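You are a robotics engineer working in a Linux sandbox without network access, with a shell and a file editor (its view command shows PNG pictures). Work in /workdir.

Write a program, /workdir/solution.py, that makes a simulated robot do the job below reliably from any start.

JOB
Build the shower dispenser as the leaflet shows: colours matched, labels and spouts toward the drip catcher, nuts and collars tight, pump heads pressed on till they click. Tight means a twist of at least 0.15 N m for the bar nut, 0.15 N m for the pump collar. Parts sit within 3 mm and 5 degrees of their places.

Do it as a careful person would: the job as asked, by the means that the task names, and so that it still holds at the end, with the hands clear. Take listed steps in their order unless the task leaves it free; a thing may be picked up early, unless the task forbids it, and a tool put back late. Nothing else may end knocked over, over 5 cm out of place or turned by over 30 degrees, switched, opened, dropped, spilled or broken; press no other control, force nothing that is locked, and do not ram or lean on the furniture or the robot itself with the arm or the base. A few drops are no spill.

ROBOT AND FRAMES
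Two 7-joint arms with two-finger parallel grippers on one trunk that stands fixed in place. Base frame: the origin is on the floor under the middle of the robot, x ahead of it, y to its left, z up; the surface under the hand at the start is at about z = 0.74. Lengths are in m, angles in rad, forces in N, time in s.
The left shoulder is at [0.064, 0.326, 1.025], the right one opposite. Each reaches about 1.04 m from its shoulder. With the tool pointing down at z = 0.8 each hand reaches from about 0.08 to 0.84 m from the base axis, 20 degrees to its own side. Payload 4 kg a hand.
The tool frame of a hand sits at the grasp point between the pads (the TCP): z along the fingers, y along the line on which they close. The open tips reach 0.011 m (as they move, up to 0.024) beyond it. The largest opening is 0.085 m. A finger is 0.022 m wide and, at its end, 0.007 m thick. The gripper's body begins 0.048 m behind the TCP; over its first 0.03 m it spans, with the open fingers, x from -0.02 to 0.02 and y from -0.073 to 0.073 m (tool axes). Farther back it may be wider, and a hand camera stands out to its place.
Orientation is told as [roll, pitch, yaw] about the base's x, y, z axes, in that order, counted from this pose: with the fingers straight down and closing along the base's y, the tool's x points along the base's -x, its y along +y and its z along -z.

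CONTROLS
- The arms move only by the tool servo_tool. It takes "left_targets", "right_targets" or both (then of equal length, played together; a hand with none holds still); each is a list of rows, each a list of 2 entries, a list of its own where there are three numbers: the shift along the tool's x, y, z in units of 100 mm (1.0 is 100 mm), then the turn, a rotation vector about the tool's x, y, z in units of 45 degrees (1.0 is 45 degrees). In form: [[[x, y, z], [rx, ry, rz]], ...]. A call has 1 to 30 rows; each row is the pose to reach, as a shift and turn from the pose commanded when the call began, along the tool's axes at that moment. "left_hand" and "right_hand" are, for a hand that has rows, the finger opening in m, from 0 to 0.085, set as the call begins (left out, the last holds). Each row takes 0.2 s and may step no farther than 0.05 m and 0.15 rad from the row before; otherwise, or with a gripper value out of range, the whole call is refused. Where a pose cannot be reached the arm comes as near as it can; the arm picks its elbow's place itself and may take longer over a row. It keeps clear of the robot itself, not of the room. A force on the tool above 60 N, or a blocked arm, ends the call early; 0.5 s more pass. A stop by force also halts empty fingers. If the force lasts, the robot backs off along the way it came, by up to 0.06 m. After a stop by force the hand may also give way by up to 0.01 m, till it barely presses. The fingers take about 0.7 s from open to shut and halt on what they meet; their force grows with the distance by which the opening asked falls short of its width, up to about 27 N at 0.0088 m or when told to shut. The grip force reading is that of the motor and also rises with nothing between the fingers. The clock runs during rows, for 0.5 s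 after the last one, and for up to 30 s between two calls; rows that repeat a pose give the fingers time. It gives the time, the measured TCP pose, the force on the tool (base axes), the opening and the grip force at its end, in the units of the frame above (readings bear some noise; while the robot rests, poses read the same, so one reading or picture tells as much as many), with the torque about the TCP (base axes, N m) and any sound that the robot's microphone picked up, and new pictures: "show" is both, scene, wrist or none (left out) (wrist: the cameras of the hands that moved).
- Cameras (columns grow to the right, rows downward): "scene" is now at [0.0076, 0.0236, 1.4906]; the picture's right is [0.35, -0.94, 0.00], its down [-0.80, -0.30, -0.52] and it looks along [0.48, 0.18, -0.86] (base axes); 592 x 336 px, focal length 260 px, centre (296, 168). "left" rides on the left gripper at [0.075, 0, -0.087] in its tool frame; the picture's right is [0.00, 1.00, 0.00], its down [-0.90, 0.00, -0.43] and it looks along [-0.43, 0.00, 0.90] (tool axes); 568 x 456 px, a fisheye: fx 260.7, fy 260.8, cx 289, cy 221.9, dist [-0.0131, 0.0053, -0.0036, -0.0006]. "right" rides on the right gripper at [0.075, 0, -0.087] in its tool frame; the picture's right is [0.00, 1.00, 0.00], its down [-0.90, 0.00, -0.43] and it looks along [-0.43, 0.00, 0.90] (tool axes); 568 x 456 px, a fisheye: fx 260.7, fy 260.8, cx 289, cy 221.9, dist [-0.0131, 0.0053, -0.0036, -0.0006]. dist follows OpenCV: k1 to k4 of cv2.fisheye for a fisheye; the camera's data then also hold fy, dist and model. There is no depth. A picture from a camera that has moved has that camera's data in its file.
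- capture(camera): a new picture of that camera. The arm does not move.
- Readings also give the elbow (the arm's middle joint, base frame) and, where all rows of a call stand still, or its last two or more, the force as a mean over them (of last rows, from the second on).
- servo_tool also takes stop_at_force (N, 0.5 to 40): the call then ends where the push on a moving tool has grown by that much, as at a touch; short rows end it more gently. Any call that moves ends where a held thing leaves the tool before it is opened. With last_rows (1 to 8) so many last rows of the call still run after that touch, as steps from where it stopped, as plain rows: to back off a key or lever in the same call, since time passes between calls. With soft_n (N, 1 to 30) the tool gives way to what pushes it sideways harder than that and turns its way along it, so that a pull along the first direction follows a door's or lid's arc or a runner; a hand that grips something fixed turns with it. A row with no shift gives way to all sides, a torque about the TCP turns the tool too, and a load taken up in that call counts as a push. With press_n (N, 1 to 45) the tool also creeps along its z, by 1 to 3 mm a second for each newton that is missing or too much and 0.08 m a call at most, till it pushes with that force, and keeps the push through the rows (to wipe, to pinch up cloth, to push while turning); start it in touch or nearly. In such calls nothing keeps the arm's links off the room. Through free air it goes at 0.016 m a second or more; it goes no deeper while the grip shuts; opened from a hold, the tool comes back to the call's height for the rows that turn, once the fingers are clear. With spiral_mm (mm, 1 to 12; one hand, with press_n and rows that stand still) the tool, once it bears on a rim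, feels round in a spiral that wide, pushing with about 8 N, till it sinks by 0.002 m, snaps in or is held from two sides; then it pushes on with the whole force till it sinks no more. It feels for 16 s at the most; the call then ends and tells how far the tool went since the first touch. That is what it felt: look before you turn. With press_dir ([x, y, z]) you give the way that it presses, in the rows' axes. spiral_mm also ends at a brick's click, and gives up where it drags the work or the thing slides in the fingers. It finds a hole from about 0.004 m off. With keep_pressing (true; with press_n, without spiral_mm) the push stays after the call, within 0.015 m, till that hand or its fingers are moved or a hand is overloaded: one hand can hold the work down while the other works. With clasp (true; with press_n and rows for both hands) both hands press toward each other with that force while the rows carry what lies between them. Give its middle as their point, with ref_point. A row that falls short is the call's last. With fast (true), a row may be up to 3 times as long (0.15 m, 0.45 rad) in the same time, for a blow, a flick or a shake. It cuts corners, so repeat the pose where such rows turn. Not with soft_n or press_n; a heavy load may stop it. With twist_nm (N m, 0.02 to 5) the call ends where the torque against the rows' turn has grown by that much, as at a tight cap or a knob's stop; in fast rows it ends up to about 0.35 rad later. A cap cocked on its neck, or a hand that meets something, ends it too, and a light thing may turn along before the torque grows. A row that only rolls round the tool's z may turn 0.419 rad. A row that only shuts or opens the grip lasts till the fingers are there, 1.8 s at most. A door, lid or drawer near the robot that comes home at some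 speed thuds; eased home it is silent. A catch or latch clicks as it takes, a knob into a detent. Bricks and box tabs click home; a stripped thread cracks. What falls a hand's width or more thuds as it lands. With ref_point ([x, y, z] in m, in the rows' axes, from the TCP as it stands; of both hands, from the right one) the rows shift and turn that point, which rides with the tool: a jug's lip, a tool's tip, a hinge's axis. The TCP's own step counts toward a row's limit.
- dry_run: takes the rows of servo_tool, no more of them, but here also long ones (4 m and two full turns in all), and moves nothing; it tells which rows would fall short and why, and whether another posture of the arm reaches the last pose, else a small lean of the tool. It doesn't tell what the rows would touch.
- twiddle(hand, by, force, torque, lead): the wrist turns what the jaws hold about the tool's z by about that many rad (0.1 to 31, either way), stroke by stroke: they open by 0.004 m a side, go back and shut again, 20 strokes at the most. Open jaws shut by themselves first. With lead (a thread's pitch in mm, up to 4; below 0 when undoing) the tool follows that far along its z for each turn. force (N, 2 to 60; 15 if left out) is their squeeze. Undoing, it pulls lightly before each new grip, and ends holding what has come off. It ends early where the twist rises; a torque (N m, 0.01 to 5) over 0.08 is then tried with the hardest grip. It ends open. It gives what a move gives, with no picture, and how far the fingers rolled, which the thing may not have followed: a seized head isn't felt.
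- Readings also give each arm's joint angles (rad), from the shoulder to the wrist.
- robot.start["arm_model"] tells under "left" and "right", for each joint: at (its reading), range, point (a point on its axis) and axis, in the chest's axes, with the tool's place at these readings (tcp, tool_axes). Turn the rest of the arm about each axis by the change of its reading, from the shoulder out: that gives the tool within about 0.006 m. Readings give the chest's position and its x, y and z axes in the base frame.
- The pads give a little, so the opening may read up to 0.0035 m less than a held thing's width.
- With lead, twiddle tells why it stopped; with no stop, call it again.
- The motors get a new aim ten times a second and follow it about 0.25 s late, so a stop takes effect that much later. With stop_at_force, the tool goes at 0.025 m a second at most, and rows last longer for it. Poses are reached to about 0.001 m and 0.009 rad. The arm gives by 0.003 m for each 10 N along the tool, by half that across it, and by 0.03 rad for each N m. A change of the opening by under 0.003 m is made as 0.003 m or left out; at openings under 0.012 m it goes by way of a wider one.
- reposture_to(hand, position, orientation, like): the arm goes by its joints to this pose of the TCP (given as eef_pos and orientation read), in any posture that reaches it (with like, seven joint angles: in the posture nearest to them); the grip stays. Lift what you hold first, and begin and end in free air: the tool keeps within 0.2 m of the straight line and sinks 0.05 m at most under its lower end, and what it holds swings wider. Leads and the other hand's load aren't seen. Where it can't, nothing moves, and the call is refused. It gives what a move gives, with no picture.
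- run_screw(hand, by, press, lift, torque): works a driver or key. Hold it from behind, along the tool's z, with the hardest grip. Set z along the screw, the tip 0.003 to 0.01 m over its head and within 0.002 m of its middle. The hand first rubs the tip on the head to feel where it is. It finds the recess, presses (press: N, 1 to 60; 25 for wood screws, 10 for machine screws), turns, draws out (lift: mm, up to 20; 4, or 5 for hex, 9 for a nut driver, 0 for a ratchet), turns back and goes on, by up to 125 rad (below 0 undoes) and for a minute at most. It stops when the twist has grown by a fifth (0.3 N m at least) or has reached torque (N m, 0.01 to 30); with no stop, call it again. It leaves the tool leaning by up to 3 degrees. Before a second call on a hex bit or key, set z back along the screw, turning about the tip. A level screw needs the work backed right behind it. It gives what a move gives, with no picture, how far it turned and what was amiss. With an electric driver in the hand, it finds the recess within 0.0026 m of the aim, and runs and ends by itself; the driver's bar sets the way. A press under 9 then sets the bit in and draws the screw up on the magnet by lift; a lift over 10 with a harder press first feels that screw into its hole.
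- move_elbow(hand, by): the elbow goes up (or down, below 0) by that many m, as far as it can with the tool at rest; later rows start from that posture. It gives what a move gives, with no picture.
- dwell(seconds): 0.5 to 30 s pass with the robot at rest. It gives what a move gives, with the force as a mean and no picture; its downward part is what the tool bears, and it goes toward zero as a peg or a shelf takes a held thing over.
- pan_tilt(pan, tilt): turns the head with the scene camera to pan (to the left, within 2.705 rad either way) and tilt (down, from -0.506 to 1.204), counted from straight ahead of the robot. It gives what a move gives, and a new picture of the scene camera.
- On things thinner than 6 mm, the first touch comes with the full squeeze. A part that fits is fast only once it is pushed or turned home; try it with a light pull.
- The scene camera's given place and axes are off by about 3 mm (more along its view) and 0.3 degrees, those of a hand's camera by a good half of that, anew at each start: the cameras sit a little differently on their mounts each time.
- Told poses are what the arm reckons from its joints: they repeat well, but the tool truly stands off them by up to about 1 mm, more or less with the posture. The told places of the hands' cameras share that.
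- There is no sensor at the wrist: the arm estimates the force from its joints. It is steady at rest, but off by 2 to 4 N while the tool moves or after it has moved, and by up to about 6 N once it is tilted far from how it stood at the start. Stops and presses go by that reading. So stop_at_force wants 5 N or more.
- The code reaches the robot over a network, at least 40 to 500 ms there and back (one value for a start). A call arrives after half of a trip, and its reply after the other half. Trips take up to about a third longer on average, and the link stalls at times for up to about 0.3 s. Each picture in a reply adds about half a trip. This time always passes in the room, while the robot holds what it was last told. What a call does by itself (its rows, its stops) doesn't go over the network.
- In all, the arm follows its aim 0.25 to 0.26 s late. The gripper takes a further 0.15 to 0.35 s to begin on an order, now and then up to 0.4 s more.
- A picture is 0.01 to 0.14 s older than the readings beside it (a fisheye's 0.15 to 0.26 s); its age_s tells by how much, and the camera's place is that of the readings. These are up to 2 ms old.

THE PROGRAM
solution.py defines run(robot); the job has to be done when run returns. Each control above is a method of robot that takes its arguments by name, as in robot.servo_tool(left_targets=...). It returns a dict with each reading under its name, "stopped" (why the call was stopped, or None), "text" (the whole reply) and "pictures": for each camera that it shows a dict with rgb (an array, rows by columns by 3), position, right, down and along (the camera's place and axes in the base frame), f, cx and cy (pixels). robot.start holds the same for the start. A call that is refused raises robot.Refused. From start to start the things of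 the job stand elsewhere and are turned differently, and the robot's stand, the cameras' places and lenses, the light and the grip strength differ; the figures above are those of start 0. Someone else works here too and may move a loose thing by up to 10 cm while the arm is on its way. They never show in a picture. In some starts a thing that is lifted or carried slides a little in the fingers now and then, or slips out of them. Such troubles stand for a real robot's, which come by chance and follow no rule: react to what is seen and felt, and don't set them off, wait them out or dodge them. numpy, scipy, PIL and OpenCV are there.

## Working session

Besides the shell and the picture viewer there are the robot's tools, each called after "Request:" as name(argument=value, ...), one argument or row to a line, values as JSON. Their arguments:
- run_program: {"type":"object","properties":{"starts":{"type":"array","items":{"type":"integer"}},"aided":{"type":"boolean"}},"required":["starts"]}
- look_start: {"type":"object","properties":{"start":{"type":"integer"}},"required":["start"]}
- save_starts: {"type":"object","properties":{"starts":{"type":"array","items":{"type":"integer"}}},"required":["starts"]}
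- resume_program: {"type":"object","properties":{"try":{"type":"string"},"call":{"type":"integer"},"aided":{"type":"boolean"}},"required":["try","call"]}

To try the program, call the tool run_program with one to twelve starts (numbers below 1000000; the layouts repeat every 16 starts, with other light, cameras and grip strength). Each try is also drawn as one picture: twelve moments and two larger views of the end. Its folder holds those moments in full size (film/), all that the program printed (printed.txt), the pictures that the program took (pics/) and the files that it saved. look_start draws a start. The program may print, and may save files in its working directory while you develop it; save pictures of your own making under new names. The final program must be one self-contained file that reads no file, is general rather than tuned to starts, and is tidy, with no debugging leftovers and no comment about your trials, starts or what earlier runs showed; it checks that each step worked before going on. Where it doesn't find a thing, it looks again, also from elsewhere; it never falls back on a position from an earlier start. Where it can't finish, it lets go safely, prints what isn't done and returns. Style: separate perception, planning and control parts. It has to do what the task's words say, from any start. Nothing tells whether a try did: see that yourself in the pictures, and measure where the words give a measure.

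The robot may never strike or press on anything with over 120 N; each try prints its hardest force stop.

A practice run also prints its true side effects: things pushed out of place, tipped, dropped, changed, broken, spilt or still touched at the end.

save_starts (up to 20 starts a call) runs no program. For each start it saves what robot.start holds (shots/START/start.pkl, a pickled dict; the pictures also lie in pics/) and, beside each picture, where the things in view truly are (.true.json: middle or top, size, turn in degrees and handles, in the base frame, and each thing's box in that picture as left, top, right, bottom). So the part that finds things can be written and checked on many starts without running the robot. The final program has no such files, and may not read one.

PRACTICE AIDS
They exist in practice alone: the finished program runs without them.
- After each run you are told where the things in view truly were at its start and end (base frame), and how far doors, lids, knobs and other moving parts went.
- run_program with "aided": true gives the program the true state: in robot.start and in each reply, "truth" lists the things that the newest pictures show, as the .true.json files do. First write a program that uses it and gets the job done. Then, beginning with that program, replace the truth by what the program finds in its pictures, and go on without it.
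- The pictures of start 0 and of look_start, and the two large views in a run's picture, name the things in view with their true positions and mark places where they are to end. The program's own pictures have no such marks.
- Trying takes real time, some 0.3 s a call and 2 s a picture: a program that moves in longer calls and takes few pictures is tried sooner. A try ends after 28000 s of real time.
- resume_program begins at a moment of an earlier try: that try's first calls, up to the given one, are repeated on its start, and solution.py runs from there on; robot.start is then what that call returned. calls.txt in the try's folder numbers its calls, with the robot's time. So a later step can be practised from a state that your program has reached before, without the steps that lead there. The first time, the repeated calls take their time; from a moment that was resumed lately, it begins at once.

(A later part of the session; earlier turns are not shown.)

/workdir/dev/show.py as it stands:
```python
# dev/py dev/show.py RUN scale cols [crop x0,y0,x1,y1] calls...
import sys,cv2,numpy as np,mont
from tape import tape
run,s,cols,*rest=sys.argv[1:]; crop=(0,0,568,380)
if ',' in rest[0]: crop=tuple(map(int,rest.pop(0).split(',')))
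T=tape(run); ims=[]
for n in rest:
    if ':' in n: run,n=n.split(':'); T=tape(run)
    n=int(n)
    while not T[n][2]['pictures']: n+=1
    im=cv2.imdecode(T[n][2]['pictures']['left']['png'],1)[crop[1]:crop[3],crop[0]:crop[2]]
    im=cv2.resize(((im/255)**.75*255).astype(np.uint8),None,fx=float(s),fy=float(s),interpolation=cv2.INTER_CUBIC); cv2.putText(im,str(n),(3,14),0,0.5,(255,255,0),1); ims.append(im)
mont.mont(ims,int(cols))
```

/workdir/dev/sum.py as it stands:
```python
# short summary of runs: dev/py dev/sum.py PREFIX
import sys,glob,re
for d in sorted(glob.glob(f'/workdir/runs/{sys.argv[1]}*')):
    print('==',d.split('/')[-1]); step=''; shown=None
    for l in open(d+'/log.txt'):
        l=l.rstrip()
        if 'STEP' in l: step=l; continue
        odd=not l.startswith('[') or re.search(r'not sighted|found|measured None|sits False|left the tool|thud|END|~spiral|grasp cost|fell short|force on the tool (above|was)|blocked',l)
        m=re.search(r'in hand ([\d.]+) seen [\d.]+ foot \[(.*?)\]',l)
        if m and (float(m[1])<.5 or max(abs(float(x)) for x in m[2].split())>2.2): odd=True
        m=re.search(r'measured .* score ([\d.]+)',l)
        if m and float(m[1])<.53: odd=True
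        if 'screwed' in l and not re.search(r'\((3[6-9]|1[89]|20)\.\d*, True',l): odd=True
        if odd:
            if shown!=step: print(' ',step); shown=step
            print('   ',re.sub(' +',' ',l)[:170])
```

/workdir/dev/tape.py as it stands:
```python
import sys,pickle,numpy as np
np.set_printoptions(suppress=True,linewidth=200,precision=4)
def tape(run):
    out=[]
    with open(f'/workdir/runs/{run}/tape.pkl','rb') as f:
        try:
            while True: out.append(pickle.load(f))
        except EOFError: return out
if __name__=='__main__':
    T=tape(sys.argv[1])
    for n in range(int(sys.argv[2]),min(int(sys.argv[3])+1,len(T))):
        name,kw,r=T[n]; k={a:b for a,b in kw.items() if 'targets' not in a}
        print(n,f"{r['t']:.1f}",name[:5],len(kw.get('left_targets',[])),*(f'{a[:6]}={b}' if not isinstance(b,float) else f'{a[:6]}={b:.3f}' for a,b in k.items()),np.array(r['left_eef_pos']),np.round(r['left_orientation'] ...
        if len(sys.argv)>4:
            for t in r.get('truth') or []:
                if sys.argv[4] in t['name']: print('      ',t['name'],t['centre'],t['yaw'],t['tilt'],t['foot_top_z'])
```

Request:
run_program(
  starts=[108,112,113,114,116,117,118,119,122,123,126,127],
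  aided=true,
)

```text
start 108: the program ran to its end; ended at 1843 s after 444 calls; force stops 0; side effects: none; picture: runs/031_start108/film.png
truly, at the start (base frame, m): dispenser stand middle [0.5, 0.219, 0.804], turned 83.0 degrees; drip catcher middle [0.419, 0.548, 0.753], turned -90.0 degrees; locking bar middle [0.344, 0.548, 0.76], turned -90.0 degrees; shampoo flask middle [0.509, 0.463, 0.808], turned -90.0 degrees; marker ring middle [0.335, -0.054, 0.748], turned -93.0 degrees; pump core middle [0.555, -0.024, 0.812], turned -93.0 degrees; conditioner flask middle [0.509, 0.633, 0.808], turned -90.0 degrees; marker ring middle [0.332, -0.119, 0.748], turned -93.0 degrees; pump core middle [0.551, -0.094, 0.812], turned -93.0 degrees; shower gel flask middle [0.509, 0.548, 0.808], turned -90.0 degrees; marker ring middle [0.338, 0.011, 0.748], turned -93.0 degrees; pump core middle [0.548, -0.164, 0.812], turned -93.0 degrees; bar nut middle [0.329, -0.182, 0.75], turned -93.0 degrees; bar nut middle [0.394, -0.185, 0.75], turned -93.0 degrees; pump collar middle [0.403, 0.008, 0.753], turned -93.0 degrees; pump head middle [0.469, -0.028, 0.755], turned -93.0 degrees
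truly, at the end (base frame, m): dispenser stand middle [0.499, 0.219, 0.804], turned 83.0 degrees; drip catcher middle [0.535, 0.214, 0.761], turned 84.0 degrees; locking bar middle [0.472, 0.222, 0.853], turned 84.0 degrees; shampoo flask middle [0.463, 0.151, 0.816], turned 83.0 degrees; marker ring middle [0.463, 0.15, 0.861], turned -96.0 degrees; pump core middle [0.464, 0.152, 0.844], turned -83.0 degrees; conditioner flask middle [0.472, 0.222, 0.816], turned 84.0 degrees; marker ring middle [0.472, 0.222, 0.861], turned -55.0 degrees; pump core middle [0.472, 0.222, 0.844], turned -65.0 degrees; shower gel flask middle [0.481, 0.294, 0.816], turned 84.0 degrees; marker ring middle [0.481, 0.294, 0.861], turned 4.0 degrees; pump core middle [0.481, 0.293, 0.844], turned -51.0 degrees; bar nut middle [0.487, 0.343, 0.863], turned 18.0 degrees; bar nut middle [0.458, 0.101, 0.863], turned -104.0 degrees; pump collar middle [0.463, 0.151, 0.876], turned -118.0 degrees; pump head middle [0.501, 0.291, 0.909], turned 83.0 degrees

start 112: the program ran to its end; ended at 1933 s after 508 calls; force stops 0; side effects: none; picture: runs/031_start112/film.png
truly, at the start (base frame, m): dispenser stand middle [0.419, 0.263, 0.804], turned 69.0 degrees; drip catcher middle [0.416, 0.569, 0.753], turned -90.0 degrees; locking bar middle [0.341, 0.569, 0.76], turned -90.0 degrees; shampoo flask middle [0.506, 0.484, 0.808], turned -90.0 degrees; marker ring middle [0.327, -0.02, 0.748], turned -90.0 degrees; pump core middle [0.545, 0.02, 0.812], turned -90.0 degrees; conditioner flask middle [0.506, 0.654, 0.808], turned -90.0 degrees; marker ring middle [0.327, -0.085, 0.748], turned -90.0 degrees; pump core middle [0.545, -0.05, 0.812], turned -90.0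 degrees; shower gel flask middle [0.506, 0.569, 0.808], turned -90.0 degrees; marker ring middle [0.327, 0.045, 0.748], turned -90.0 degrees; pump core middle [0.545, -0.12, 0.812], turned -90.0 degrees; bar nut middle [0.327, -0.148, 0.75], turned -90.0 degrees; bar nut middle [0.392, -0.148, 0.75], turned -90.0 degrees; pump collar middle [0.392, 0.045, 0.753], turned -90.0 degrees; pump head middle [0.46, 0.012, 0.755], turned -90.0 degrees
truly, at the end (base frame, m): dispenser stand middle [0.418, 0.263, 0.804], turned 70.0 degrees; drip catcher middle [0.453, 0.251, 0.761], turned -111.0 degrees; locking bar middle [0.393, 0.273, 0.853], turned 70.0 degrees; shampoo flask middle [0.367, 0.205, 0.816], turned 70.0 degrees; marker ring middle [0.367, 0.204, 0.861], turned -133.0 degrees; pump core middle [0.368, 0.204, 0.844], turned -79.0 degrees; conditioner flask middle [0.393, 0.272, 0.816], turned 71.0 degrees; marker ring middle [0.393, 0.273, 0.861], turned 9.0 degrees; pump core middle [0.394, 0.272, 0.844], turned -50.0 degrees; shower gel flask middle [0.418, 0.34, 0.816], turned 71.0 degrees; marker ring middle [0.418, 0.341, 0.861], turned 9.0 degrees; bar nut middle [0.35, 0.158, 0.863], turned -26.0 degrees; bar nut middle [0.436, 0.387, 0.863], turned -11.0 degrees; pump collar middle [0.367, 0.205, 0.876], turned -70.0 degrees; pump head middle [0.437, 0.333, 0.909], turned 70.0 degrees; pump collar middle [0.393, 0.272, 0.876], turned -129.0 degrees

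start 113: the program ran to its end; ended at 1699 s after 431 calls; force stops 0; side effects: none; picture: runs/031_start113/film.png
truly, at the start (base frame, m): dispenser stand middle [0.45, 0.269, 0.804], turned -23.0 degrees; drip catcher middle [0.419, 0.621, 0.753], turned -88.0 degrees; locking bar middle [0.344, 0.619, 0.76], turned -88.0 degrees; shampoo flask middle [0.512, 0.54, 0.808], turned -88.0 degrees; marker ring middle [0.327, 0.03, 0.748], turned -90.0 degrees; pump core middle [0.545, 0.07, 0.812], turned -90.0 degrees; conditioner flask middle [0.506, 0.709, 0.808], turned -88.0 degrees; marker ring middle [0.327, -0.035, 0.748], turned -90.0 degrees; pump core middle [0.545, 0.0, 0.812], turned -90.0 degrees; shower gel flask middle [0.509, 0.625, 0.808], turned -88.0 degrees; marker ring middle [0.327, 0.095, 0.748], turned -90.0 degrees; pump core middle [0.545, -0.07, 0.812], turned -90.0 degrees; bar nut middle [0.327, -0.098, 0.75], turned -90.0 degrees; bar nut middle [0.392, -0.098, 0.75], turned -90.0 degrees; pump collar middle [0.392, 0.095, 0.753], turned -90.0 degrees; pump head middle [0.46, 0.062, 0.755], turned -90.0 degrees
truly, at the end (base frame, m): dispenser stand middle [0.45, 0.268, 0.804], turned -23.0 degrees; drip catcher middle [0.436, 0.235, 0.761], turned 157.0 degrees; locking bar middle [0.46, 0.293, 0.853], turned 157.0 degrees; shampoo flask middle [0.394, 0.321, 0.816], turned -23.0 degrees; marker ring middle [0.394, 0.321, 0.861], turned -83.0 degrees; pump core middle [0.395, 0.321, 0.844], turned -68.0 degrees; conditioner flask middle [0.461, 0.292, 0.816], turned -23.0 degrees; marker ring middle [0.46, 0.292, 0.861], turned -70.0 degrees; pump core middle [0.461, 0.293, 0.844], turned -67.0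 degrees; shower gel flask middle [0.526, 0.265, 0.816], turned -22.0 degrees; marker ring middle [0.526, 0.264, 0.861], turned -55.0 degrees; pump core middle [0.527, 0.265, 0.844], turned -53.0 degrees; bar nut middle [0.573, 0.245, 0.863], turned -41.0 degrees; bar nut middle [0.348, 0.341, 0.863], turned -71.0 degrees; pump collar middle [0.526, 0.265, 0.876], turned -130.0 degrees; pump head middle [0.387, 0.302, 0.909], turned -23.0 degrees

start 114: the program ran to its end; ended at 1740 s after 443 calls; force stops 0; side effects: none; picture: runs/031_start114/film.png
truly, at the start (base frame, m): dispenser stand middle [0.507, 0.106, 0.804], turned -101.0 degrees; drip catcher middle [0.465, 0.42, 0.753], turned -90.0 degrees; locking bar middle [0.39, 0.42, 0.76], turned -90.0 degrees; shampoo flask middle [0.555, 0.335, 0.808], turned -90.0 degrees; marker ring middle [0.377, -0.17, 0.748], turned -90.0 degrees; pump core middle [0.595, -0.13, 0.812], turned -90.0 degrees; conditioner flask middle [0.555, 0.505, 0.808], turned -90.0 degrees; marker ring middle [0.377, -0.235, 0.748], turned -90.0 degrees; pump core middle [0.595, -0.2, 0.812], turned -90.0 degrees; shower gel flask middle [0.555, 0.42, 0.808], turned -90.0 degrees; marker ring middle [0.377, -0.105, 0.748], turned -90.0 degrees; pump core middle [0.595, -0.27, 0.812], turned -90.0 degrees; bar nut middle [0.377, -0.298, 0.75], turned -90.0 degrees; bar nut middle [0.442, -0.298, 0.75], turned -90.0 degrees; pump collar middle [0.442, -0.105, 0.753], turned -90.0 degrees; pump head middle [0.51, -0.138, 0.755], turned -90.0 degrees
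truly, at the end (base frame, m): dispenser stand middle [0.507, 0.106, 0.804], turned -101.0 degrees; drip catcher middle [0.472, 0.112, 0.761], turned 79.0 degrees; locking bar middle [0.534, 0.101, 0.853], turned 79.0 degrees; shampoo flask middle [0.547, 0.171, 0.816], turned -101.0 degrees; marker ring middle [0.548, 0.171, 0.861], turned -115.0 degrees; conditioner flask middle [0.534, 0.101, 0.816], turned -101.0 degrees; marker ring middle [0.533, 0.101, 0.861], turned -57.0 degrees; pump core middle [0.534, 0.101, 0.844], turned -71.0 degrees; shower gel flask middle [0.52, 0.029, 0.816], turned -101.0 degrees; marker ring middle [0.52, 0.029, 0.861], turned -130.0 degrees; pump core middle [0.52, 0.03, 0.844], turned -72.0 degrees; bar nut middle [0.556, 0.22, 0.863], turned -15.0 degrees; bar nut middle [0.511, -0.019, 0.863], turned -34.0 degrees; pump collar middle [0.547, 0.171, 0.876], turned -70.0 degrees; pump head middle [0.528, 0.175, 0.909], turned -101.0 degrees; pump collar middle [0.534, 0.101, 0.876], turned -15.0 degrees

start 116: the program ran to its end; ended at 1589 s after 424 calls; force stops 0; side effects: none; picture: runs/031_start116/film.png
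truly, at the start (base frame, m): dispenser stand middle [0.461, 0.215, 0.804], turned -91.0 degrees; drip catcher middle [0.415, 0.52, 0.753], turned -90.0 degrees; locking bar middle [0.34, 0.52, 0.76], turned -90.0 degrees; shampoo flask middle [0.505, 0.435, 0.808], turned -90.0 degrees; marker ring middle [0.328, -0.062, 0.748], turned -87.0 degrees; pump core middle [0.544, -0.011, 0.812], turned -87.0 degrees; conditioner flask middle [0.505, 0.605, 0.808], turned -90.0 degrees; marker ring middle [0.332, -0.127, 0.748], turned -87.0 degrees; pump core middle [0.548, -0.081, 0.812], turned -87.0 degrees; shower gel flask middle [0.505, 0.52, 0.808], turned -90.0 degrees; marker ring middle [0.325, 0.003, 0.748], turned -87.0 degrees; pump core middle [0.551, -0.151, 0.812], turned -87.0 degrees; bar nut middle [0.335, -0.19, 0.75], turned -87.0 degrees; bar nut middle [0.4, -0.187, 0.75], turned -87.0 degrees; pump collar middle [0.39, 0.006, 0.753], turned -87.0 degrees; pump head middle [0.459, -0.023, 0.755], turned -87.0 degrees
truly, at the end (base frame, m): dispenser stand middle [0.462, 0.215, 0.804], turned -91.0 degrees; drip catcher middle [0.426, 0.216, 0.761], turned 89.0 degrees; locking bar middle [0.488, 0.215, 0.853], turned 90.0 degrees; shampoo flask middle [0.489, 0.286, 0.816], turned -90.0 degrees; marker ring middle [0.489, 0.287, 0.861], turned -90.0 degrees; pump core middle [0.488, 0.214, 0.844], turned -60.0 degrees; conditioner flask middle [0.489, 0.214, 0.816], turned -91.0 degrees; marker ring middle [0.489, 0.214, 0.861], turned -61.0 degrees; pump core middle [0.49, 0.286, 0.844], turned -45.0 degrees; shower gel flask middle [0.488, 0.142, 0.816], turned -91.0 degrees; marker ring middle [0.488, 0.142, 0.861], turned -99.0 degrees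; pump core middle [0.488, 0.141, 0.844], turned -77.0 degrees; bar nut middle [0.49, 0.336, 0.863], turned 9.0 degrees; bar nut middle [0.487, 0.092, 0.863], turned -109.0 degrees; pump collar middle [0.489, 0.286, 0.876], turned -30.0 degrees; pump head middle [0.47, 0.286, 0.909], turned -91.0 degrees

start 117: the program ran to its end; ended at 1674 s after 433 calls; force stops 0; side effects: none; picture: runs/031_start117/film.png
truly, at the start (base frame, m): dispenser stand middle [0.463, 0.141, 0.804], turned -153.0 degrees; drip catcher middle [0.468, 0.455, 0.753], turned -90.0 degrees; locking bar middle [0.393, 0.455, 0.76], turned -90.0 degrees; shampoo flask middle [0.559, 0.371, 0.808], turned -90.0 degrees; marker ring middle [0.377, -0.12, 0.748], turned -90.0 degrees; pump core middle [0.595, -0.08, 0.812], turned -90.0 degrees; conditioner flask middle [0.558, 0.541, 0.808], turned -90.0 degrees; marker ring middle [0.377, -0.185, 0.748], turned -90.0 degrees; pump core middle [0.595, -0.15, 0.812], turned -90.0 degrees; shower gel flask middle [0.558, 0.456, 0.808], turned -90.0 degrees; marker ring middle [0.377, -0.055, 0.748], turned -90.0 degrees; pump core middle [0.595, -0.22, 0.812], turned -90.0 degrees; bar nut middle [0.377, -0.248, 0.75], turned -90.0 degrees; bar nut middle [0.442, -0.248, 0.75], turned -90.0 degrees; pump collar middle [0.442, -0.055, 0.753], turned -90.0 degrees; pump head middle [0.51, -0.088, 0.755], turned -90.0 degrees
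truly, at the end (base frame, m): dispenser stand middle [0.463, 0.141, 0.804], turned -153.0 degrees; drip catcher middle [0.447, 0.173, 0.761], turned -153.0 degrees; locking bar middle [0.476, 0.117, 0.853], turned -153.0 degrees; shampoo flask middle [0.539, 0.149, 0.816], turned -152.0 degrees; marker ring middle [0.539, 0.149, 0.861], turned -34.0 degrees; pump core middle [0.54, 0.148, 0.844], turned -77.0 degrees; conditioner flask middle [0.475, 0.117, 0.816], turned -153.0 degrees; marker ring middle [0.475, 0.117, 0.861], turned -94.0 degrees; pump core middle [0.476, 0.116, 0.844], turned -77.0 degrees; shower gel flask middle [0.411, 0.084, 0.816], turned -153.0 degrees; marker ring middle [0.41, 0.084, 0.861], turned -48.0 degrees; pump core middle [0.411, 0.084, 0.844], turned -79.0 degrees; bar nut middle [0.584, 0.171, 0.863], turned 8.0 degrees; bar nut middle [0.366, 0.062, 0.863], turned -52.0 degrees; pump collar middle [0.539, 0.149, 0.876], turned -68.0 degrees; pump head middle [0.531, 0.166, 0.909], turned -153.0 degrees

start 118: the program ran to its end; ended at 1767 s after 517 calls; force stops 0; side effects: none; picture: runs/031_start118/film.png
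truly, at the start (base frame, m): dispenser stand middle [0.484, 0.226, 0.804], turned 11.0 degrees; drip catcher middle [0.468, 0.542, 0.753], turned -86.0 degrees; locking bar middle [0.393, 0.537, 0.76], turned -86.0 degrees; shampoo flask middle [0.563, 0.464, 0.808], turned -86.0 degrees; marker ring middle [0.376, -0.073, 0.748], turned -87.0 degrees; pump core middle [0.591, -0.02, 0.812], turned -87.0 degrees; conditioner flask middle [0.551, 0.633, 0.808], turned -86.0 degrees; marker ring middle [0.38, -0.138, 0.748], turned -87.0 degrees; pump core middle [0.595, -0.09, 0.812], turned -87.0 degrees; shower gel flask middle [0.557, 0.549, 0.808], turned -86.0 degrees; marker ring middle [0.372, -0.008, 0.748], turned -87.0 degrees; pump core middle [0.599, -0.16, 0.812], turned -87.0 degrees; bar nut middle [0.383, -0.2, 0.75], turned -87.0 degrees; bar nut middle [0.448, -0.197, 0.75], turned -87.0 degrees; pump collar middle [0.437, -0.004, 0.753], turned -87.0 degrees; pump head middle [0.506, -0.033, 0.755], turned -87.0 degrees
truly, at the end (base frame, m): dispenser stand middle [0.483, 0.226, 0.804], turned 11.0 degrees; drip catcher middle [0.489, 0.191, 0.761], turned -169.0 degrees; locking bar middle [0.479, 0.252, 0.853], turned -170.0 degrees; shampoo flask middle [0.408, 0.24, 0.816], turned 11.0 degrees; marker ring middle [0.408, 0.239, 0.861], turned -61.0 degrees; pump core middle [0.409, 0.24, 0.844], turned -80.0 degrees; conditioner flask middle [0.479, 0.253, 0.816], turned 11.0 degrees; marker ring middle [0.478, 0.253, 0.861], turned -67.0 degrees; pump core middle [0.479, 0.253, 0.844], turned -49.0 degrees; shower gel flask middle [0.55, 0.266, 0.816], turned 10.0 degrees; marker ring middle [0.55, 0.265, 0.861], turned -31.0 degrees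; pump core middle [0.54, 0.184, 0.773], turned 24.0 degrees; bar nut middle [0.598, 0.275, 0.863], turned 8.0 degrees; bar nut middle [0.358, 0.23, 0.863], turned -68.0 degrees; pump collar middle [0.437, -0.004, 0.753], turned -87.0 degrees; pump head middle [0.506, -0.033, 0.755], turned -87.0 degrees
Stopped: there was no room to grasp the pump core. Not done: pump core, collar, collar, collar, pump head, pump head, pump head.

start 119: the program ran to its end; ended at 1713 s after 430 calls; force stops 0; side effects: none; picture: runs/031_start119/film.png
truly, at the start (base frame, m): dispenser stand middle [0.436, 0.308, 0.804], turned -92.0 degrees; drip catcher middle [0.424, 0.651, 0.753], turned -89.0 degrees; locking bar middle [0.349, 0.649, 0.76], turned -89.0 degrees; shampoo flask middle [0.516, 0.568, 0.808], turned -89.0 degrees; marker ring middle [0.327, 0.03, 0.748], turned -90.0 degrees; pump core middle [0.545, 0.07, 0.812], turned -90.0 degrees; conditioner flask middle [0.512, 0.738, 0.808], turned -89.0 degrees; marker ring middle [0.327, -0.035, 0.748], turned -90.0 degrees; pump core middle [0.545, 0.0, 0.812], turned -90.0 degrees; shower gel flask middle [0.514, 0.653, 0.808], turned -89.0 degrees; marker ring middle [0.327, 0.095, 0.748], turned -90.0 degrees; pump core middle [0.545, -0.07, 0.812], turned -90.0 degrees; bar nut middle [0.327, -0.098, 0.75], turned -90.0 degrees; bar nut middle [0.392, -0.098, 0.75], turned -90.0 degrees; pump collar middle [0.392, 0.095, 0.753], turned -90.0 degrees; pump head middle [0.46, 0.062, 0.755], turned -90.0 degrees
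truly, at the end (base frame, m): dispenser stand middle [0.436, 0.308, 0.804], turned -92.0 degrees; drip catcher middle [0.401, 0.31, 0.761], turned 88.0 degrees; locking bar middle [0.464, 0.308, 0.853], turned 88.0 degrees; shampoo flask middle [0.466, 0.38, 0.816], turned -91.0 degrees; marker ring middle [0.466, 0.379, 0.861], turned -92.0 degrees; pump core middle [0.466, 0.38, 0.844], turned -46.0 degrees; conditioner flask middle [0.463, 0.308, 0.816], turned -91.0 degrees; marker ring middle [0.463, 0.308, 0.861], turned 58.0 degrees; pump core middle [0.463, 0.307, 0.844], turned -61.0 degrees; shower gel flask middle [0.461, 0.235, 0.816], turned -92.0 degrees; marker ring middle [0.46, 0.235, 0.861], turned -91.0 degrees; pump core middle [0.461, 0.235, 0.844], turned -62.0 degrees; bar nut middle [0.467, 0.429, 0.863], turned 55.0 degrees; bar nut middle [0.459, 0.185, 0.863], turned -80.0 degrees; pump collar middle [0.466, 0.38, 0.876], turned -78.0 degrees; pump head middle [0.446, 0.38, 0.909], turned -92.0 degrees

start 122: the program ran to its end; ended at 1658 s after 426 calls; force stops 0; side effects: none; picture: runs/031_start122/film.png
truly, at the start (base frame, m): dispenser stand middle [0.451, 0.217, 0.804], turned -20.0 degrees; drip catcher middle [0.415, 0.52, 0.753], turned -90.0 degrees; locking bar middle [0.34, 0.52, 0.76], turned -90.0 degrees; shampoo flask middle [0.505, 0.435, 0.808], turned -90.0 degrees; marker ring middle [0.327, -0.07, 0.748], turned -90.0 degrees; pump core middle [0.545, -0.03, 0.812], turned -90.0 degrees; conditioner flask middle [0.505, 0.605, 0.808], turned -90.0 degrees; marker ring middle [0.327, -0.135, 0.748], turned -90.0 degrees; pump core middle [0.545, -0.1, 0.812], turned -90.0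 degrees; shower gel flask middle [0.505, 0.52, 0.808], turned -90.0 degrees; marker ring middle [0.327, -0.005, 0.748], turned -90.0 degrees; pump core middle [0.545, -0.17, 0.812], turned -90.0 degrees; bar nut middle [0.327, -0.198, 0.75], turned -90.0 degrees; bar nut middle [0.392, -0.198, 0.75], turned -90.0 degrees; pump collar middle [0.392, -0.005, 0.753], turned -90.0 degrees; pump head middle [0.46, -0.038, 0.755], turned -90.0 degrees
truly, at the end (base frame, m): dispenser stand middle [0.451, 0.217, 0.804], turned -20.0 degrees; drip catcher middle [0.439, 0.182, 0.761], turned 160.0 degrees; locking bar middle [0.46, 0.241, 0.853], turned 160.0 degrees; shampoo flask middle [0.392, 0.266, 0.816], turned -19.0 degrees; marker ring middle [0.392, 0.266, 0.861], turned -80.0 degrees; pump core middle [0.392, 0.266, 0.844], turned -63.0 degrees; conditioner flask middle [0.46, 0.242, 0.816], turned -19.0 degrees; marker ring middle [0.461, 0.242, 0.861], turned -93.0 degrees; pump core middle [0.46, 0.242, 0.844], turned -64.0 degrees; shower gel flask middle [0.528, 0.218, 0.816], turned -19.0 degrees; marker ring middle [0.528, 0.218, 0.861], turned -65.0 degrees; pump core middle [0.528, 0.219, 0.844], turned -63.0 degrees; bar nut middle [0.345, 0.283, 0.863], turned -86.0 degrees; bar nut middle [0.575, 0.201, 0.863], turned -35.0 degrees; pump collar middle [0.46, 0.242, 0.876], turned -50.0 degrees; pump head middle [0.386, 0.248, 0.909], turned -20.0 degrees

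start 123: the program ran to its end; ended at 1749 s after 440 calls; force stops 0; side effects: none; picture: runs/031_start123/film.png
truly, at the start (base frame, m): dispenser stand middle [0.547, 0.277, 0.804], turned 12.0 degrees; drip catcher middle [0.516, 0.584, 0.753], turned -83.0 degrees; locking bar middle [0.442, 0.557, 0.76], turned -87.0 degrees; shampoo flask middle [0.61, 0.48, 0.808], turned -87.0 degrees; marker ring middle [0.427, -0.02, 0.748], turned -90.0 degrees; pump core middle [0.645, 0.02, 0.812], turned -90.0 degrees; conditioner flask middle [0.602, 0.65, 0.808], turned -87.0 degrees; marker ring middle [0.427, -0.085, 0.748], turned -90.0 degrees; pump core middle [0.645, -0.05, 0.812], turned -90.0 degrees; shower gel flask middle [0.606, 0.565, 0.808], turned -87.0 degrees; marker ring middle [0.427, 0.045, 0.748], turned -90.0 degrees; pump core middle [0.645, -0.12, 0.812], turned -90.0 degrees; bar nut middle [0.427, -0.148, 0.75], turned -90.0 degrees; bar nut middle [0.492, -0.148, 0.75], turned -90.0 degrees; pump collar middle [0.492, 0.045, 0.753], turned -90.0 degrees; pump head middle [0.56, 0.012, 0.755], turned -90.0 degrees
truly, at the end (base frame, m): dispenser stand middle [0.547, 0.277, 0.804], turned 12.0 degrees; drip catcher middle [0.556, 0.241, 0.761], turned -168.0 degrees; locking bar middle [0.542, 0.303, 0.853], turned -168.0 degrees; shampoo flask middle [0.471, 0.288, 0.816], turned 13.0 degrees; marker ring middle [0.472, 0.288, 0.861], turned -49.0 degrees; pump core middle [0.471, 0.288, 0.844], turned -63.0 degrees; conditioner flask middle [0.542, 0.303, 0.816], turned 13.0 degrees; marker ring middle [0.542, 0.302, 0.861], turned -46.0 degrees; pump core middle [0.542, 0.304, 0.844], turned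 -62.0 degrees; shower gel flask middle [0.612, 0.318, 0.816], turned 12.0 degrees; marker ring middle [0.612, 0.318, 0.861], turned -61.0 degrees; pump core middle [0.612, 0.319, 0.844], turned -48.0 degrees; bar nut middle [0.422, 0.277, 0.863], turned -36.0 degrees; bar nut middle [0.661, 0.329, 0.863], turned -21.0 degrees; pump collar middle [0.471, 0.288, 0.876], turned -84.0 degrees; pump head middle [0.475, 0.268, 0.909], turned 12.0 degrees

start 126: the program ran to its end; ended at 1607 s after 414 calls; force stops 0; side effects: none; picture: runs/031_start126/film.png
truly, at the start (base frame, m): dispenser stand middle [0.349, 0.26, 0.804], turned -48.0 degrees; drip catcher middle [0.372, 0.569, 0.753], turned -88.0 degrees; locking bar middle [0.297, 0.566, 0.76], turned -88.0 degrees; shampoo flask middle [0.466, 0.488, 0.808], turned -88.0 degrees; marker ring middle [0.282, -0.013, 0.748], turned -92.0 degrees; pump core middle [0.502, 0.02, 0.812], turned -92.0 degrees; conditioner flask middle [0.459, 0.658, 0.808], turned -88.0 degrees; marker ring middle [0.28, -0.078, 0.748], turned -92.0 degrees; pump core middle [0.499, -0.05, 0.812], turned -92.0 degrees; shower gel flask middle [0.462, 0.573, 0.808], turned -88.0 degrees; marker ring middle [0.285, 0.052, 0.748], turned -92.0 degrees; pump core middle [0.497, -0.12, 0.812], turned -92.0 degrees; bar nut middle [0.278, -0.141, 0.75], turned -92.0 degrees; bar nut middle [0.343, -0.143, 0.75], turned -92.0 degrees; pump collar middle [0.35, 0.05, 0.753], turned -92.0 degrees; pump head middle [0.416, 0.015, 0.755], turned -92.0 degrees
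truly, at the end (base frame, m): dispenser stand middle [0.349, 0.26, 0.804], turned -47.0 degrees; drip catcher middle [0.322, 0.234, 0.761], turned 133.0 degrees; locking bar middle [0.369, 0.277, 0.853], turned 133.0 degrees; shampoo flask middle [0.32, 0.331, 0.816], turned -46.0 degrees; marker ring middle [0.32, 0.33, 0.861], turned -79.0 degrees; pump core middle [0.32, 0.331, 0.844], turned -61.0 degrees; conditioner flask middle [0.369, 0.277, 0.816], turned -47.0 degrees; marker ring middle [0.368, 0.277, 0.861], turned -97.0 degrees; pump core middle [0.417, 0.226, 0.844], turned -62.0 degrees; shower gel flask middle [0.417, 0.225, 0.816], turned -47.0 degrees; marker ring middle [0.417, 0.225, 0.861], turned -69.0 degrees; pump core middle [0.369, 0.277, 0.844], turned -62.0 degrees; bar nut middle [0.286, 0.368, 0.863], turned -52.0 degrees; bar nut middle [0.451, 0.188, 0.863], turned -70.0 degrees; pump collar middle [0.32, 0.331, 0.876], turned -52.0 degrees; pump head middle [0.305, 0.318, 0.909], turned -47.0 degrees

start 127: the program ran to its end; ended at 1606 s after 423 calls; force stops 0; side effects: none; picture: runs/031_start127/film.png
truly, at the start (base frame, m): dispenser stand middle [0.516, 0.221, 0.804], turned -165.0 degrees; drip catcher middle [0.515, 0.541, 0.753], turned -87.0 degrees; locking bar middle [0.44, 0.537, 0.76], turned -87.0 degrees; shampoo flask middle [0.609, 0.46, 0.808], turned -87.0 degrees; marker ring middle [0.431, -0.058, 0.748], turned -94.0 degrees; pump core middle [0.651, -0.033, 0.812], turned -94.0 degrees; conditioner flask middle [0.601, 0.63, 0.808], turned -87.0 degrees; marker ring middle [0.426, -0.122, 0.748], turned -94.0 degrees; pump core middle [0.646, -0.103, 0.812], turned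 -94.0 degrees; shower gel flask middle [0.605, 0.545, 0.808], turned -87.0 degrees; marker ring middle [0.436, 0.007, 0.748], turned -94.0 degrees; pump core middle [0.641, -0.173, 0.812], turned -94.0 degrees; bar nut middle [0.422, -0.185, 0.75], turned -94.0 degrees; bar nut middle [0.487, -0.19, 0.75], turned -94.0 degrees; pump collar middle [0.5, 0.003, 0.753], turned -94.0 degrees; pump head middle [0.566, -0.035, 0.755], turned -94.0 degrees
truly, at the end (base frame, m): dispenser stand middle [0.516, 0.221, 0.804], turned -166.0 degrees; drip catcher middle [0.508, 0.255, 0.761], turned -166.0 degrees; locking bar middle [0.524, 0.195, 0.853], turned -166.0 degrees; shampoo flask middle [0.593, 0.213, 0.816], turned -165.0 degrees; marker ring middle [0.593, 0.213, 0.861], turned -36.0 degrees; pump core middle [0.523, 0.194, 0.844], turned -73.0 degrees; conditioner flask middle [0.523, 0.194, 0.816], turned -164.0 degrees; marker ring middle [0.523, 0.195, 0.861], turned -77.0 degrees; pump core middle [0.593, 0.213, 0.844], turned -75.0 degrees; shower gel flask middle [0.454, 0.176, 0.816], turned -165.0 degrees; marker ring middle [0.453, 0.176, 0.861], turned -35.0 degrees; pump core middle [0.454, 0.176, 0.844], turned -76.0 degrees; bar nut middle [0.641, 0.225, 0.863], turned -38.0 degrees; bar nut middle [0.405, 0.164, 0.863], turned -39.0 degrees; pump collar middle [0.523, 0.194, 0.876], turned -37.0 degrees; pump head middle [0.588, 0.232, 0.909], turned -165.0 degrees
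```

```bash
cd /workdir && dev/py dev/sum.py 031 | cut -c1-190
```

```text
== 031_start108
  
    [24 86s] found pump head None
    [35 142s] found pump head [ 0.4867 -0.1594 0.7478] -92 6 0.57
    [35 142s] found tray under the bar [0.4347 0.5517 0.7402] 0 0 0.75
    [35 142s] found tray under the rack [ 0.4369 -0.0895 0.7395] 177 0 0.82
  [35 142s] STEP drip catcher 0 cpu 47
    [51 218s] ~spiral [-0.0009, 0.0003, -0.0001]
  [420 1782s] STEP pump head 0.072 cpu 126
    [444 1843s] END cpu 129
== 031_start112
  [45 166s] STEP orange flask -0.072 cpu 40
    [60 207s] in hand 0.71 seen 0.75 foot [-2.2 1.1 10.7] [-0.8 -0.3 0.1]
  [66 218s] STEP green flask 0.0 cpu 43
    [79 259s] in hand 0.62 seen 0.70 foot [-1.7 -0. 5.1] [-0. -0.5 -0. ]
  [85 271s] STEP blue flask 0.072 cpu 47
    [98 312s] in hand 0.64 seen 0.62 foot [-2.4 0.2 0.5] [-0.1 -0.2 -0. ]
  [104 323s] STEP bar 0 cpu 50
    [113 348s] ~ servo_tool None stopped in row 8 (left hand): the held thing left the tool; the commanded pose is now the measured one -1.2
    Trying again: the bar slipped out of the fingers.
  [141 459s] STEP nut -0.122 cpu 118
    [150 482s] ~ servo_tool None stopped in row 4 (left hand): the held thing left the tool; the commanded pose is now the measured one -1.4
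    Trying again: the nut slipped out of the fingers.
  [239 1043s] STEP green ring 0.0 cpu 156
    [244 1058s] not sighted ring 0.10 0.84
    Trying again: the ring isn't where it was.
  [244 1058s] STEP green ring 0.0 cpu 157
    [246 1062s] not sighted ring 0.07 0.89
    [249 1068s] not sighted ring 0.03 0.80
    [249 1068s] found ring green [ 0.3755 -0.1584 0.7436] 0 0 0.91
  [299 1190s] STEP pump core 0.0 cpu 172
    [304 1202s] not sighted pump core 0.43 0.68
  [438 1771s] STEP pump head -0.072 cpu 203
    [454 1813s] in hand 0.76 seen 0.49 foot [-0.8 -0.7 -3. ] [ 0.1 -4.8 5.1]
  [485 1881s] STEP pump head 0.072 cpu 210
    [508 1933s] END cpu 213
== 031_start113
  [106 328s] STEP bar 0 cpu 49
    [120 377s] ~spiral [0.0007, 0.0013, -0.0006]
    Trying again: the bar doesn't go onto its seat.
  [261 1053s] STEP pump core 0.072 cpu 85
    [265 1063s] not sighted pump core 0.42 0.68
  [408 1652s] STEP pump head 0.072 cpu 116
    [431 1699s] END cpu 119
== 031_start114
  [143 589s] STEP nut 0.122 cpu 58
    [149 611s] not sighted nut 0.08 0.83
    Trying again: the nut isn't where it was.
  [149 611s] STEP nut 0.122 cpu 60
    [151 615s] not sighted nut 0.03 1.00
    [154 622s] not sighted nut 0.04 0.79
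    [154 622s] found nut [ 0.3778 -0.2817 0.7445] 0 0 0.93
  [419 1690s] STEP pump head 0.072 cpu 117
    [427 1710s] grasp cost 3.3 blind False span 0.025 slack 0.012 tcp in thing [-9.2 13.4 29.4]
    [443 1740s] END cpu 119
== 031_start116
  [316 1285s] STEP collar 0.072 cpu 105
    [323 1304s] not sighted collar 0.07 0.90
    Trying again: the collar isn't where it was.
  [323 1304s] STEP collar 0.072 cpu 106
    [325 1308s] not sighted collar 0.06 1.00
    [328 1313s] not sighted collar 0.08 0.85
    [328 1313s] found collar [ 0.3456 -0.1247 0.7451] 0 0 0.93
  [401 1544s] STEP pump head 0.072 cpu 119
    [424 1589s] END cpu 121
== 031_start117
  [297 1195s] STEP collar 0.0 cpu 95
    [304 1217s] not sighted collar 0.07 0.90
    Trying again: the collar isn't where it was.
  [304 1217s] STEP collar 0.0 cpu 97
    [306 1223s] not sighted collar 0.07 1.00
    [309 1230s] not sighted collar 0.14 0.85
    [309 1230s] found collar [ 0.3832 -0.1857 0.744 ] 0 0 0.93
  [408 1623s] STEP pump head 0.072 cpu 116
    [433 1674s] END cpu 118
== 031_start118
  [24 84s] STEP drip catcher 0 cpu 39
    [33 135s] ~ servo_tool None stopped in row 4 (left hand): the held thing left the tool; the commanded pose is now the measured one -1.3
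    Trying again: the drip catcher slipped out of the fingers.
  [97 315s] STEP green flask 0.0 cpu 80
    [107 346s] ~ servo_tool None stopped in row 4 (left hand): the held thing left the tool; the commanded pose is now the measured one 0.9
    Trying again: the flask slipped out of the fingers.
  [158 508s] STEP bar 0 cpu 117
    [168 536s] ~ servo_tool None stopped in row 5 (left hand): the held thing left the tool; the commanded pose is now the measured one 0.8
    Trying again: the bar slipped out of the fingers.
  [194 636s] STEP nut -0.122 cpu 191
    [208 677s] ~spiral [-0.0009, -0.0007, -0.0005]
  [327 1311s] STEP pump core 0.072 cpu 223
    [338 1334s] ~ servo_tool thud stopped in row 9 (left hand): the held thing left the tool; the commanded pose is now the measured one -0.1
    Trying again: the pump core slipped out of the fingers.
  [338 1334s] STEP pump core 0.072 cpu 225
    Trying again: there was no room to grasp the pump core.
  [360 1392s] STEP pump core 0.072 cpu 248
    Trying again: there was no room to grasp the pump core.
  [373 1421s] STEP pump core 0.072 cpu 255
    Trying again: there was no room to grasp the pump core.
  [386 1451s] STEP pump core 0.072 cpu 262
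    Trying again: there was no room to grasp the pump core.
  [399 1482s] STEP pump core 0.072 cpu 271
    Trying again: there was no room to grasp the pump core.
  [412 1514s] STEP pump core 0.072 cpu 279
    Trying again: there was no room to grasp the pump core.
  [425 1546s] STEP pump core 0.072 cpu 287
    Trying again: there was no room to grasp the pump core.
  [438 1578s] STEP pump core 0.072 cpu 295
    Trying again: there was no room to grasp the pump core.
  [451 1609s] STEP pump core 0.072 cpu 301
    Trying again: there was no room to grasp the pump core.
  [464 1637s] STEP pump core 0.072 cpu 308
    Trying again: there was no room to grasp the pump core.
  [477 1667s] STEP pump core 0.072 cpu 315
    Trying again: there was no room to grasp the pump core.
  [490 1698s] STEP pump core 0.072 cpu 322
    Trying again: there was no room to grasp the pump core.
  [503 1728s] STEP pump core 0.072 cpu 329
    Stopped: there was no room to grasp the pump core. Not done: pump core, collar, collar, collar, pump head, pump head, pump head.
    [517 1767s] END cpu 337
== 031_start119
  [181 847s] STEP green ring 0.0 cpu 65
    [186 864s] not sighted ring 0.10 0.83
    Trying again: the ring isn't where it was.
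  [186 864s] STEP green ring 0.0 cpu 67
    [188 868s] not sighted ring 0.05 0.90
    [191 875s] not sighted ring 0.04 0.79
    [191 875s] found ring green [ 0.3186 -0.105 0.7447] 0 0 0.83
  [226 958s] STEP pump core -0.072 cpu 76
    [234 981s] in hand 0.46 seen 0.57 foot [ 0.3 -0.6 0.2] [0.2 0. 0. ]
  [407 1657s] STEP pump head 0.072 cpu 121
    [421 1696s] in hand 0.46 seen 0.65 foot [ 1.9 -0.2 -0. ] [0. 2.6 0.7]
    [430 1713s] END cpu 124
== 031_start122
  [25 83s] STEP drip catcher 0 cpu 37
    [42 170s] ~spiral [0.0003, 0.0006, -0.0005]
  [220 922s] STEP pump core -0.072 cpu 72
    [228 944s] in hand 0.76 seen 0.51 foot [-1.3 -0.3 -2.3] [ 0.3 -1.1 -0. ]
  [271 1047s] STEP collar -0.072 cpu 87
    [277 1066s] not sighted collar 0.11 0.90
    Trying again: the collar isn't where it was.
  [304 1216s] STEP collar 0.0 cpu 99
    [307 1226s] not sighted collar 0.05 1.00
    [310 1232s] not sighted collar 0.10 0.85
    [310 1232s] found collar [ 0.3303 -0.038 0.7435] 0 0 0.95
  [401 1607s] STEP pump head 0.072 cpu 119
    [426 1658s] END cpu 122
== 031_start123
  [24 78s] STEP drip catcher 0 cpu 36
    [43 156s] sits False [-2.4 0.4 1.4] [1.4 2.2 0. ]
    Trying again: the drip catcher doesn't sit right.
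  [160 621s] STEP nut 0.122 cpu 59
    [175 662s] ~spiral [-0.0004, 0.0, -0.0004]
  [336 1415s] STEP collar 0.072 cpu 104
    [342 1433s] not sighted collar 0.11 0.91
    Trying again: the collar isn't where it was.
  [342 1433s] STEP collar 0.072 cpu 105
    [344 1438s] not sighted collar 0.07 1.00
    [347 1445s] not sighted collar 0.15 0.86
    [347 1445s] found collar [ 0.4541 -0.0362 0.7441] 0 0 0.92
  [418 1699s] STEP pump head 0.072 cpu 117
    [440 1749s] END cpu 120
== 031_start126
  [218 890s] STEP pump core -0.072 cpu 73
    [220 900s] not sighted pump core 0.44 0.67
  [234 932s] STEP pump core 0.0 cpu 82
    [238 951s] not sighted pump core 0.37 0.68
  [250 980s] STEP pump core 0.072 cpu 87
    [254 998s] not sighted pump core 0.31 0.68
  [391 1563s] STEP pump head 0.072 cpu 118
    [414 1607s] END cpu 121
== 031_start127
  [63 193s] STEP green flask 0.0 cpu 44
    [76 228s] in hand 0.58 seen 0.75 foot [-0.2 0.5 6.7] [ 0.3 -1. -0. ]
  [81 237s] STEP blue flask 0.072 cpu 47
    [94 273s] in hand 0.64 seen 0.68 foot [0.1 0.7 2.6] [ 0.1 -0.5 -0. ]
  [268 998s] STEP collar -0.072 cpu 88
    [272 1013s] not sighted collar 0.05 0.90
    Trying again: the collar isn't where it was.
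  [272 1013s] STEP collar -0.072 cpu 92
    [283 1043s] in hand 0.58 seen 0.82 foot [-0.6 0.8 -3.4] [0. 0.4 0. ]
  [296 1167s] STEP collar 0.0 cpu 98
    [300 1176s] not sighted collar 0.06 1.00
    [303 1182s] not sighted collar 0.05 0.85
    [303 1182s] found collar [ 0.4179 -0.0127 0.7458] 0 0 0.96
  [398 1558s] STEP pump head 0.072 cpu 120
    [423 1606s] END cpu 122
```

```bash
cd /workdir && dev/rs 031_start118 220 | sed -n 1,40p; python3 dev/tape.py 031_start118 333 340; dev/py dev/show.py 031_start118 1 3 348 351 354 357 360 && cp /tmp/a.png /tmp/a1.png
```

```text
[33] ~ servo_tool None stopped in row 4 (left hand): the held thing left the tool; the commanded pose is now the measured one -1.3
[42] fallen? 9 drip catcher ['[0.465 0.559 0.754] tilt 176 score 0.80 seen 2.02', '[0.466 0.511 0.753] tilt 176 score 0.59 seen 1.94'] [([0.465, 0.558, 0.753], 0)]
[57] fallen? 4 drip catcher ['[0.465 0.559 0.753] tilt 178 score 0.84 seen 2.02', '[0.466 0.518 0.753] tilt 179 score 0.57 seen 2.02'] [([0.465, 0.558, 0.753], 0)]
[107] ~ servo_tool None stopped in row 4 (left hand): the held thing left the tool; the commanded pose is now the measured one 0.9
[113] fallen? 6 flask ['[0.551 0.636 0.808] tilt 0 score 0.74 seen 1.61'] [([0.409, 0.24, 0.816], 0), ([0.552, 0.635, 0.808], 0), ([0.557, 0.549, 0.808], 0)]
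[117] fallen? 4 flask ['[0.551 0.636 0.809] tilt 0 score 0.75 seen 1.54'] [([0.552, 0.635, 0.808], 0), ([0.557, 0.549, 0.808], 0)]
[168] ~ servo_tool None stopped in row 5 (left hand): the held thing left the tool; the commanded pose is now the measured one 0.8
[177] fallen? 9 bar ['[0.467 0.251 0.884] tilt 179 score 0.87 seen 1.83', '[0.434 0.245 0.884] tilt 1 score 0.61 seen 1.88'] [([0.468, 0.251, 0.884], 0)]
[181] fallen? 4 bar ['[0.467 0.251 0.884] tilt 180 score 0.87 seen 2.05', '[0.499 0.257 0.884] tilt 179 score 0.60 seen 2.02'] [([0.468, 0.251, 0.884], 0)]
[208] ~ servo_tool None stopped in row 2 (left hand): it sank and bears again, or is held from two sides; the commanded pose is now the measured one 0.8
[208] ~spiral [-0.000, -0.000, -0.000]
[338] ~ servo_tool thud stopped in row 9 (left hand): the held thing left the tool; the commanded pose is now the measured one -0.1
[347] fallen? 9 pump core ['[0.54 0.184 0.774] tilt 80 score 0.72 seen 1.05'] [([0.409, 0.24, 0.844], 0), ([0.479, 0.253, 0.844], 0), ([0.54, 0.184, 0.773], 81)]
[360] fallen? 4 pump core ['[0.539 0.185 0.773] tilt 79 score 0.74 seen 1.10'] [([0.409, 0.24, 0.844], 0), ([0.479, 0.253, 0.844], 0), ([0.54, 0.184, 0.773], 81)]
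TA there was no room to grasp the pump core.
[373] fallen? 4 pump core ['[0.539 0.185 0.773] tilt 79 score 0.72 seen 1.12'] [([0.409, 0.24, 0.844], 0), ([0.479, 0.253, 0.844], 0), ([0.54, 0.184, 0.773], 81)]
TA there was no room to grasp the pump core.
[386] fallen? 4 pump core ['[0.539 0.185 0.774] tilt 79 score 0.73 seen 1.12'] [([0.409, 0.24, 0.844], 0), ([0.479, 0.253, 0.844], 0), ([0.54, 0.184, 0.773], 81)]
TA there was no room to grasp the pump core.
[399] fallen? 4 pump core ['[0.539 0.185 0.773] tilt 79 score 0.72 seen 1.12'] [([0.409, 0.24, 0.844], 0), ([0.479, 0.253, 0.844], 0), ([0.54, 0.184, 0.773], 81)]
TA there was no room to grasp the pump core.
[412] fallen? 4 pump core ['[0.539 0.185 0.773] tilt 79 score 0.73 seen 1.12'] [([0.409, 0.24, 0.844], 0), ([0.479, 0.253, 0.844], 0), ([0.54, 0.184, 0.773], 81)]
TA there was no room to grasp the pump core.
[425] fallen? 4 pump core ['[0.539 0.184 0.773] tilt 79 score 0.72 seen 1.13'] [([0.409, 0.24, 0.844], 0), ([0.479, 0.253, 0.844], 0), ([0.54, 0.184, 0.773], 81)]
TA there was no room to grasp the pump core.
[438] fallen? 4 pump core ['[0.539 0.184 0.773] tilt 79 score 0.73 seen 1.11'] [([0.409, 0.24, 0.844], 0), ([0.479, 0.253, 0.844], 0), ([0.54, 0.184, 0.773], 81)]
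TA there was no room to grasp the pump core.
[451] fallen? 4 pump core ['[0.539 0.185 0.773] tilt 79 score 0.72 seen 1.12'] [([0.409, 0.24, 0.844], 0), ([0.479, 0.253, 0.844], 0), ([0.54, 0.184, 0.773], 81)]
TA there was no room to grasp the pump core.
[464] fallen? 4 pump core ['[0.539 0.185 0.773] tilt 79 score 0.73 seen 1.12'] [([0.409, 0.24, 0.844], 0), ([0.479, 0.253, 0.844], 0), ([0.54, 0.184, 0.773], 81)]
TA there was no room to grasp the pump core.
[477] fallen? 4 pump core ['[0.539 0.185 0.773] tilt 79 score 0.73 seen 1.12'] [([0.409, 0.24, 0.844], 0), ([0.479, 0.253, 0.844], 0), ([0.54, 0.184, 0.773], 81)]
TA there was no room to grasp the pump core.
[490] fallen? 4 pump core ['[0.539 0.185 0.773] tilt 79 score 0.72 seen 1.11'] [([0.409, 0.24, 0.844], 0), ([0.479, 0.253, 0.844], 0), ([0.54, 0.184, 0.773], 81)]
TA there was no room to grasp the pump core.
[503] fallen? 4 pump core ['[0.539 0.185 0.773] tilt 79 score 0.74 seen 1.12'] [([0.409, 0.24, 0.844], 0), ([0.479, 0.253, 0.844], 0), ([0.54, 0.184, 0.773], 81)]
TA there was no room to grasp the pump core.
[516] fallen? 4 pump core ['[0.539 0.185 0.773] tilt 79 score 0.72 seen 1.11'] [([0.409, 0.24, 0.844], 0), ([0.479, 0.253, 0.844], 0), ([0.54, 0.184, 0.773], 81)]
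Stopped: there was no room to grasp the pump core. Not done: pump core, collar, collar, collar, pump head, pump head, pump head.
[517] END
333 1323.5 servo 3 show=wrist [ 0.5983 -0.1578  0.9128] [0.3  2.42] w 0.0256 F [ 0.2 -1.8 -1.4]  
334 1324.7 servo 1 [ 0.5973 -0.1584  0.9127] [0.3  2.42] w 0.0256 F [ 0.3 -2.1 -1.6]  
335 1327.3 servo 9 stop_a=6.000 [ 0.5975 -0.1578  0.8788] [0.3  2.42] w 0.0256 F [ 0.1 -1.4  0.2]  
336 1329.5 servo 5 left_h=0.000 [ 0.5972 -0.1583  0.8789] [0.3  2.42] w 0.0131 F [ 0.1 -1.5  0.2]  
337 1331.5 servo 4 [ 0.5971 -0.1575  1.0252] [0.3  2.42] w 0.0131 F [ 1.2 -1.3 -1. ]  
338 1334.0 servo 13 show=wrist [0.5227 0.1839 1.0253] [0.3  2.93] w 0.0 F [ 1.1 -0.6 -0.1] thud row 9 : the held thing left the tool; the comman
339 1337.0 servo 8 show=wrist [0.3436 0.1103 0.9902] [-0.    2.48] w 0.0 F [ 0.1 -1.5  0.4]  
340 1339.2 servo 5 show=wrist [0.3329 0.2131 0.9896] [-0.    2.74] w 0.0 F [0.  1.3 0.3]  
```

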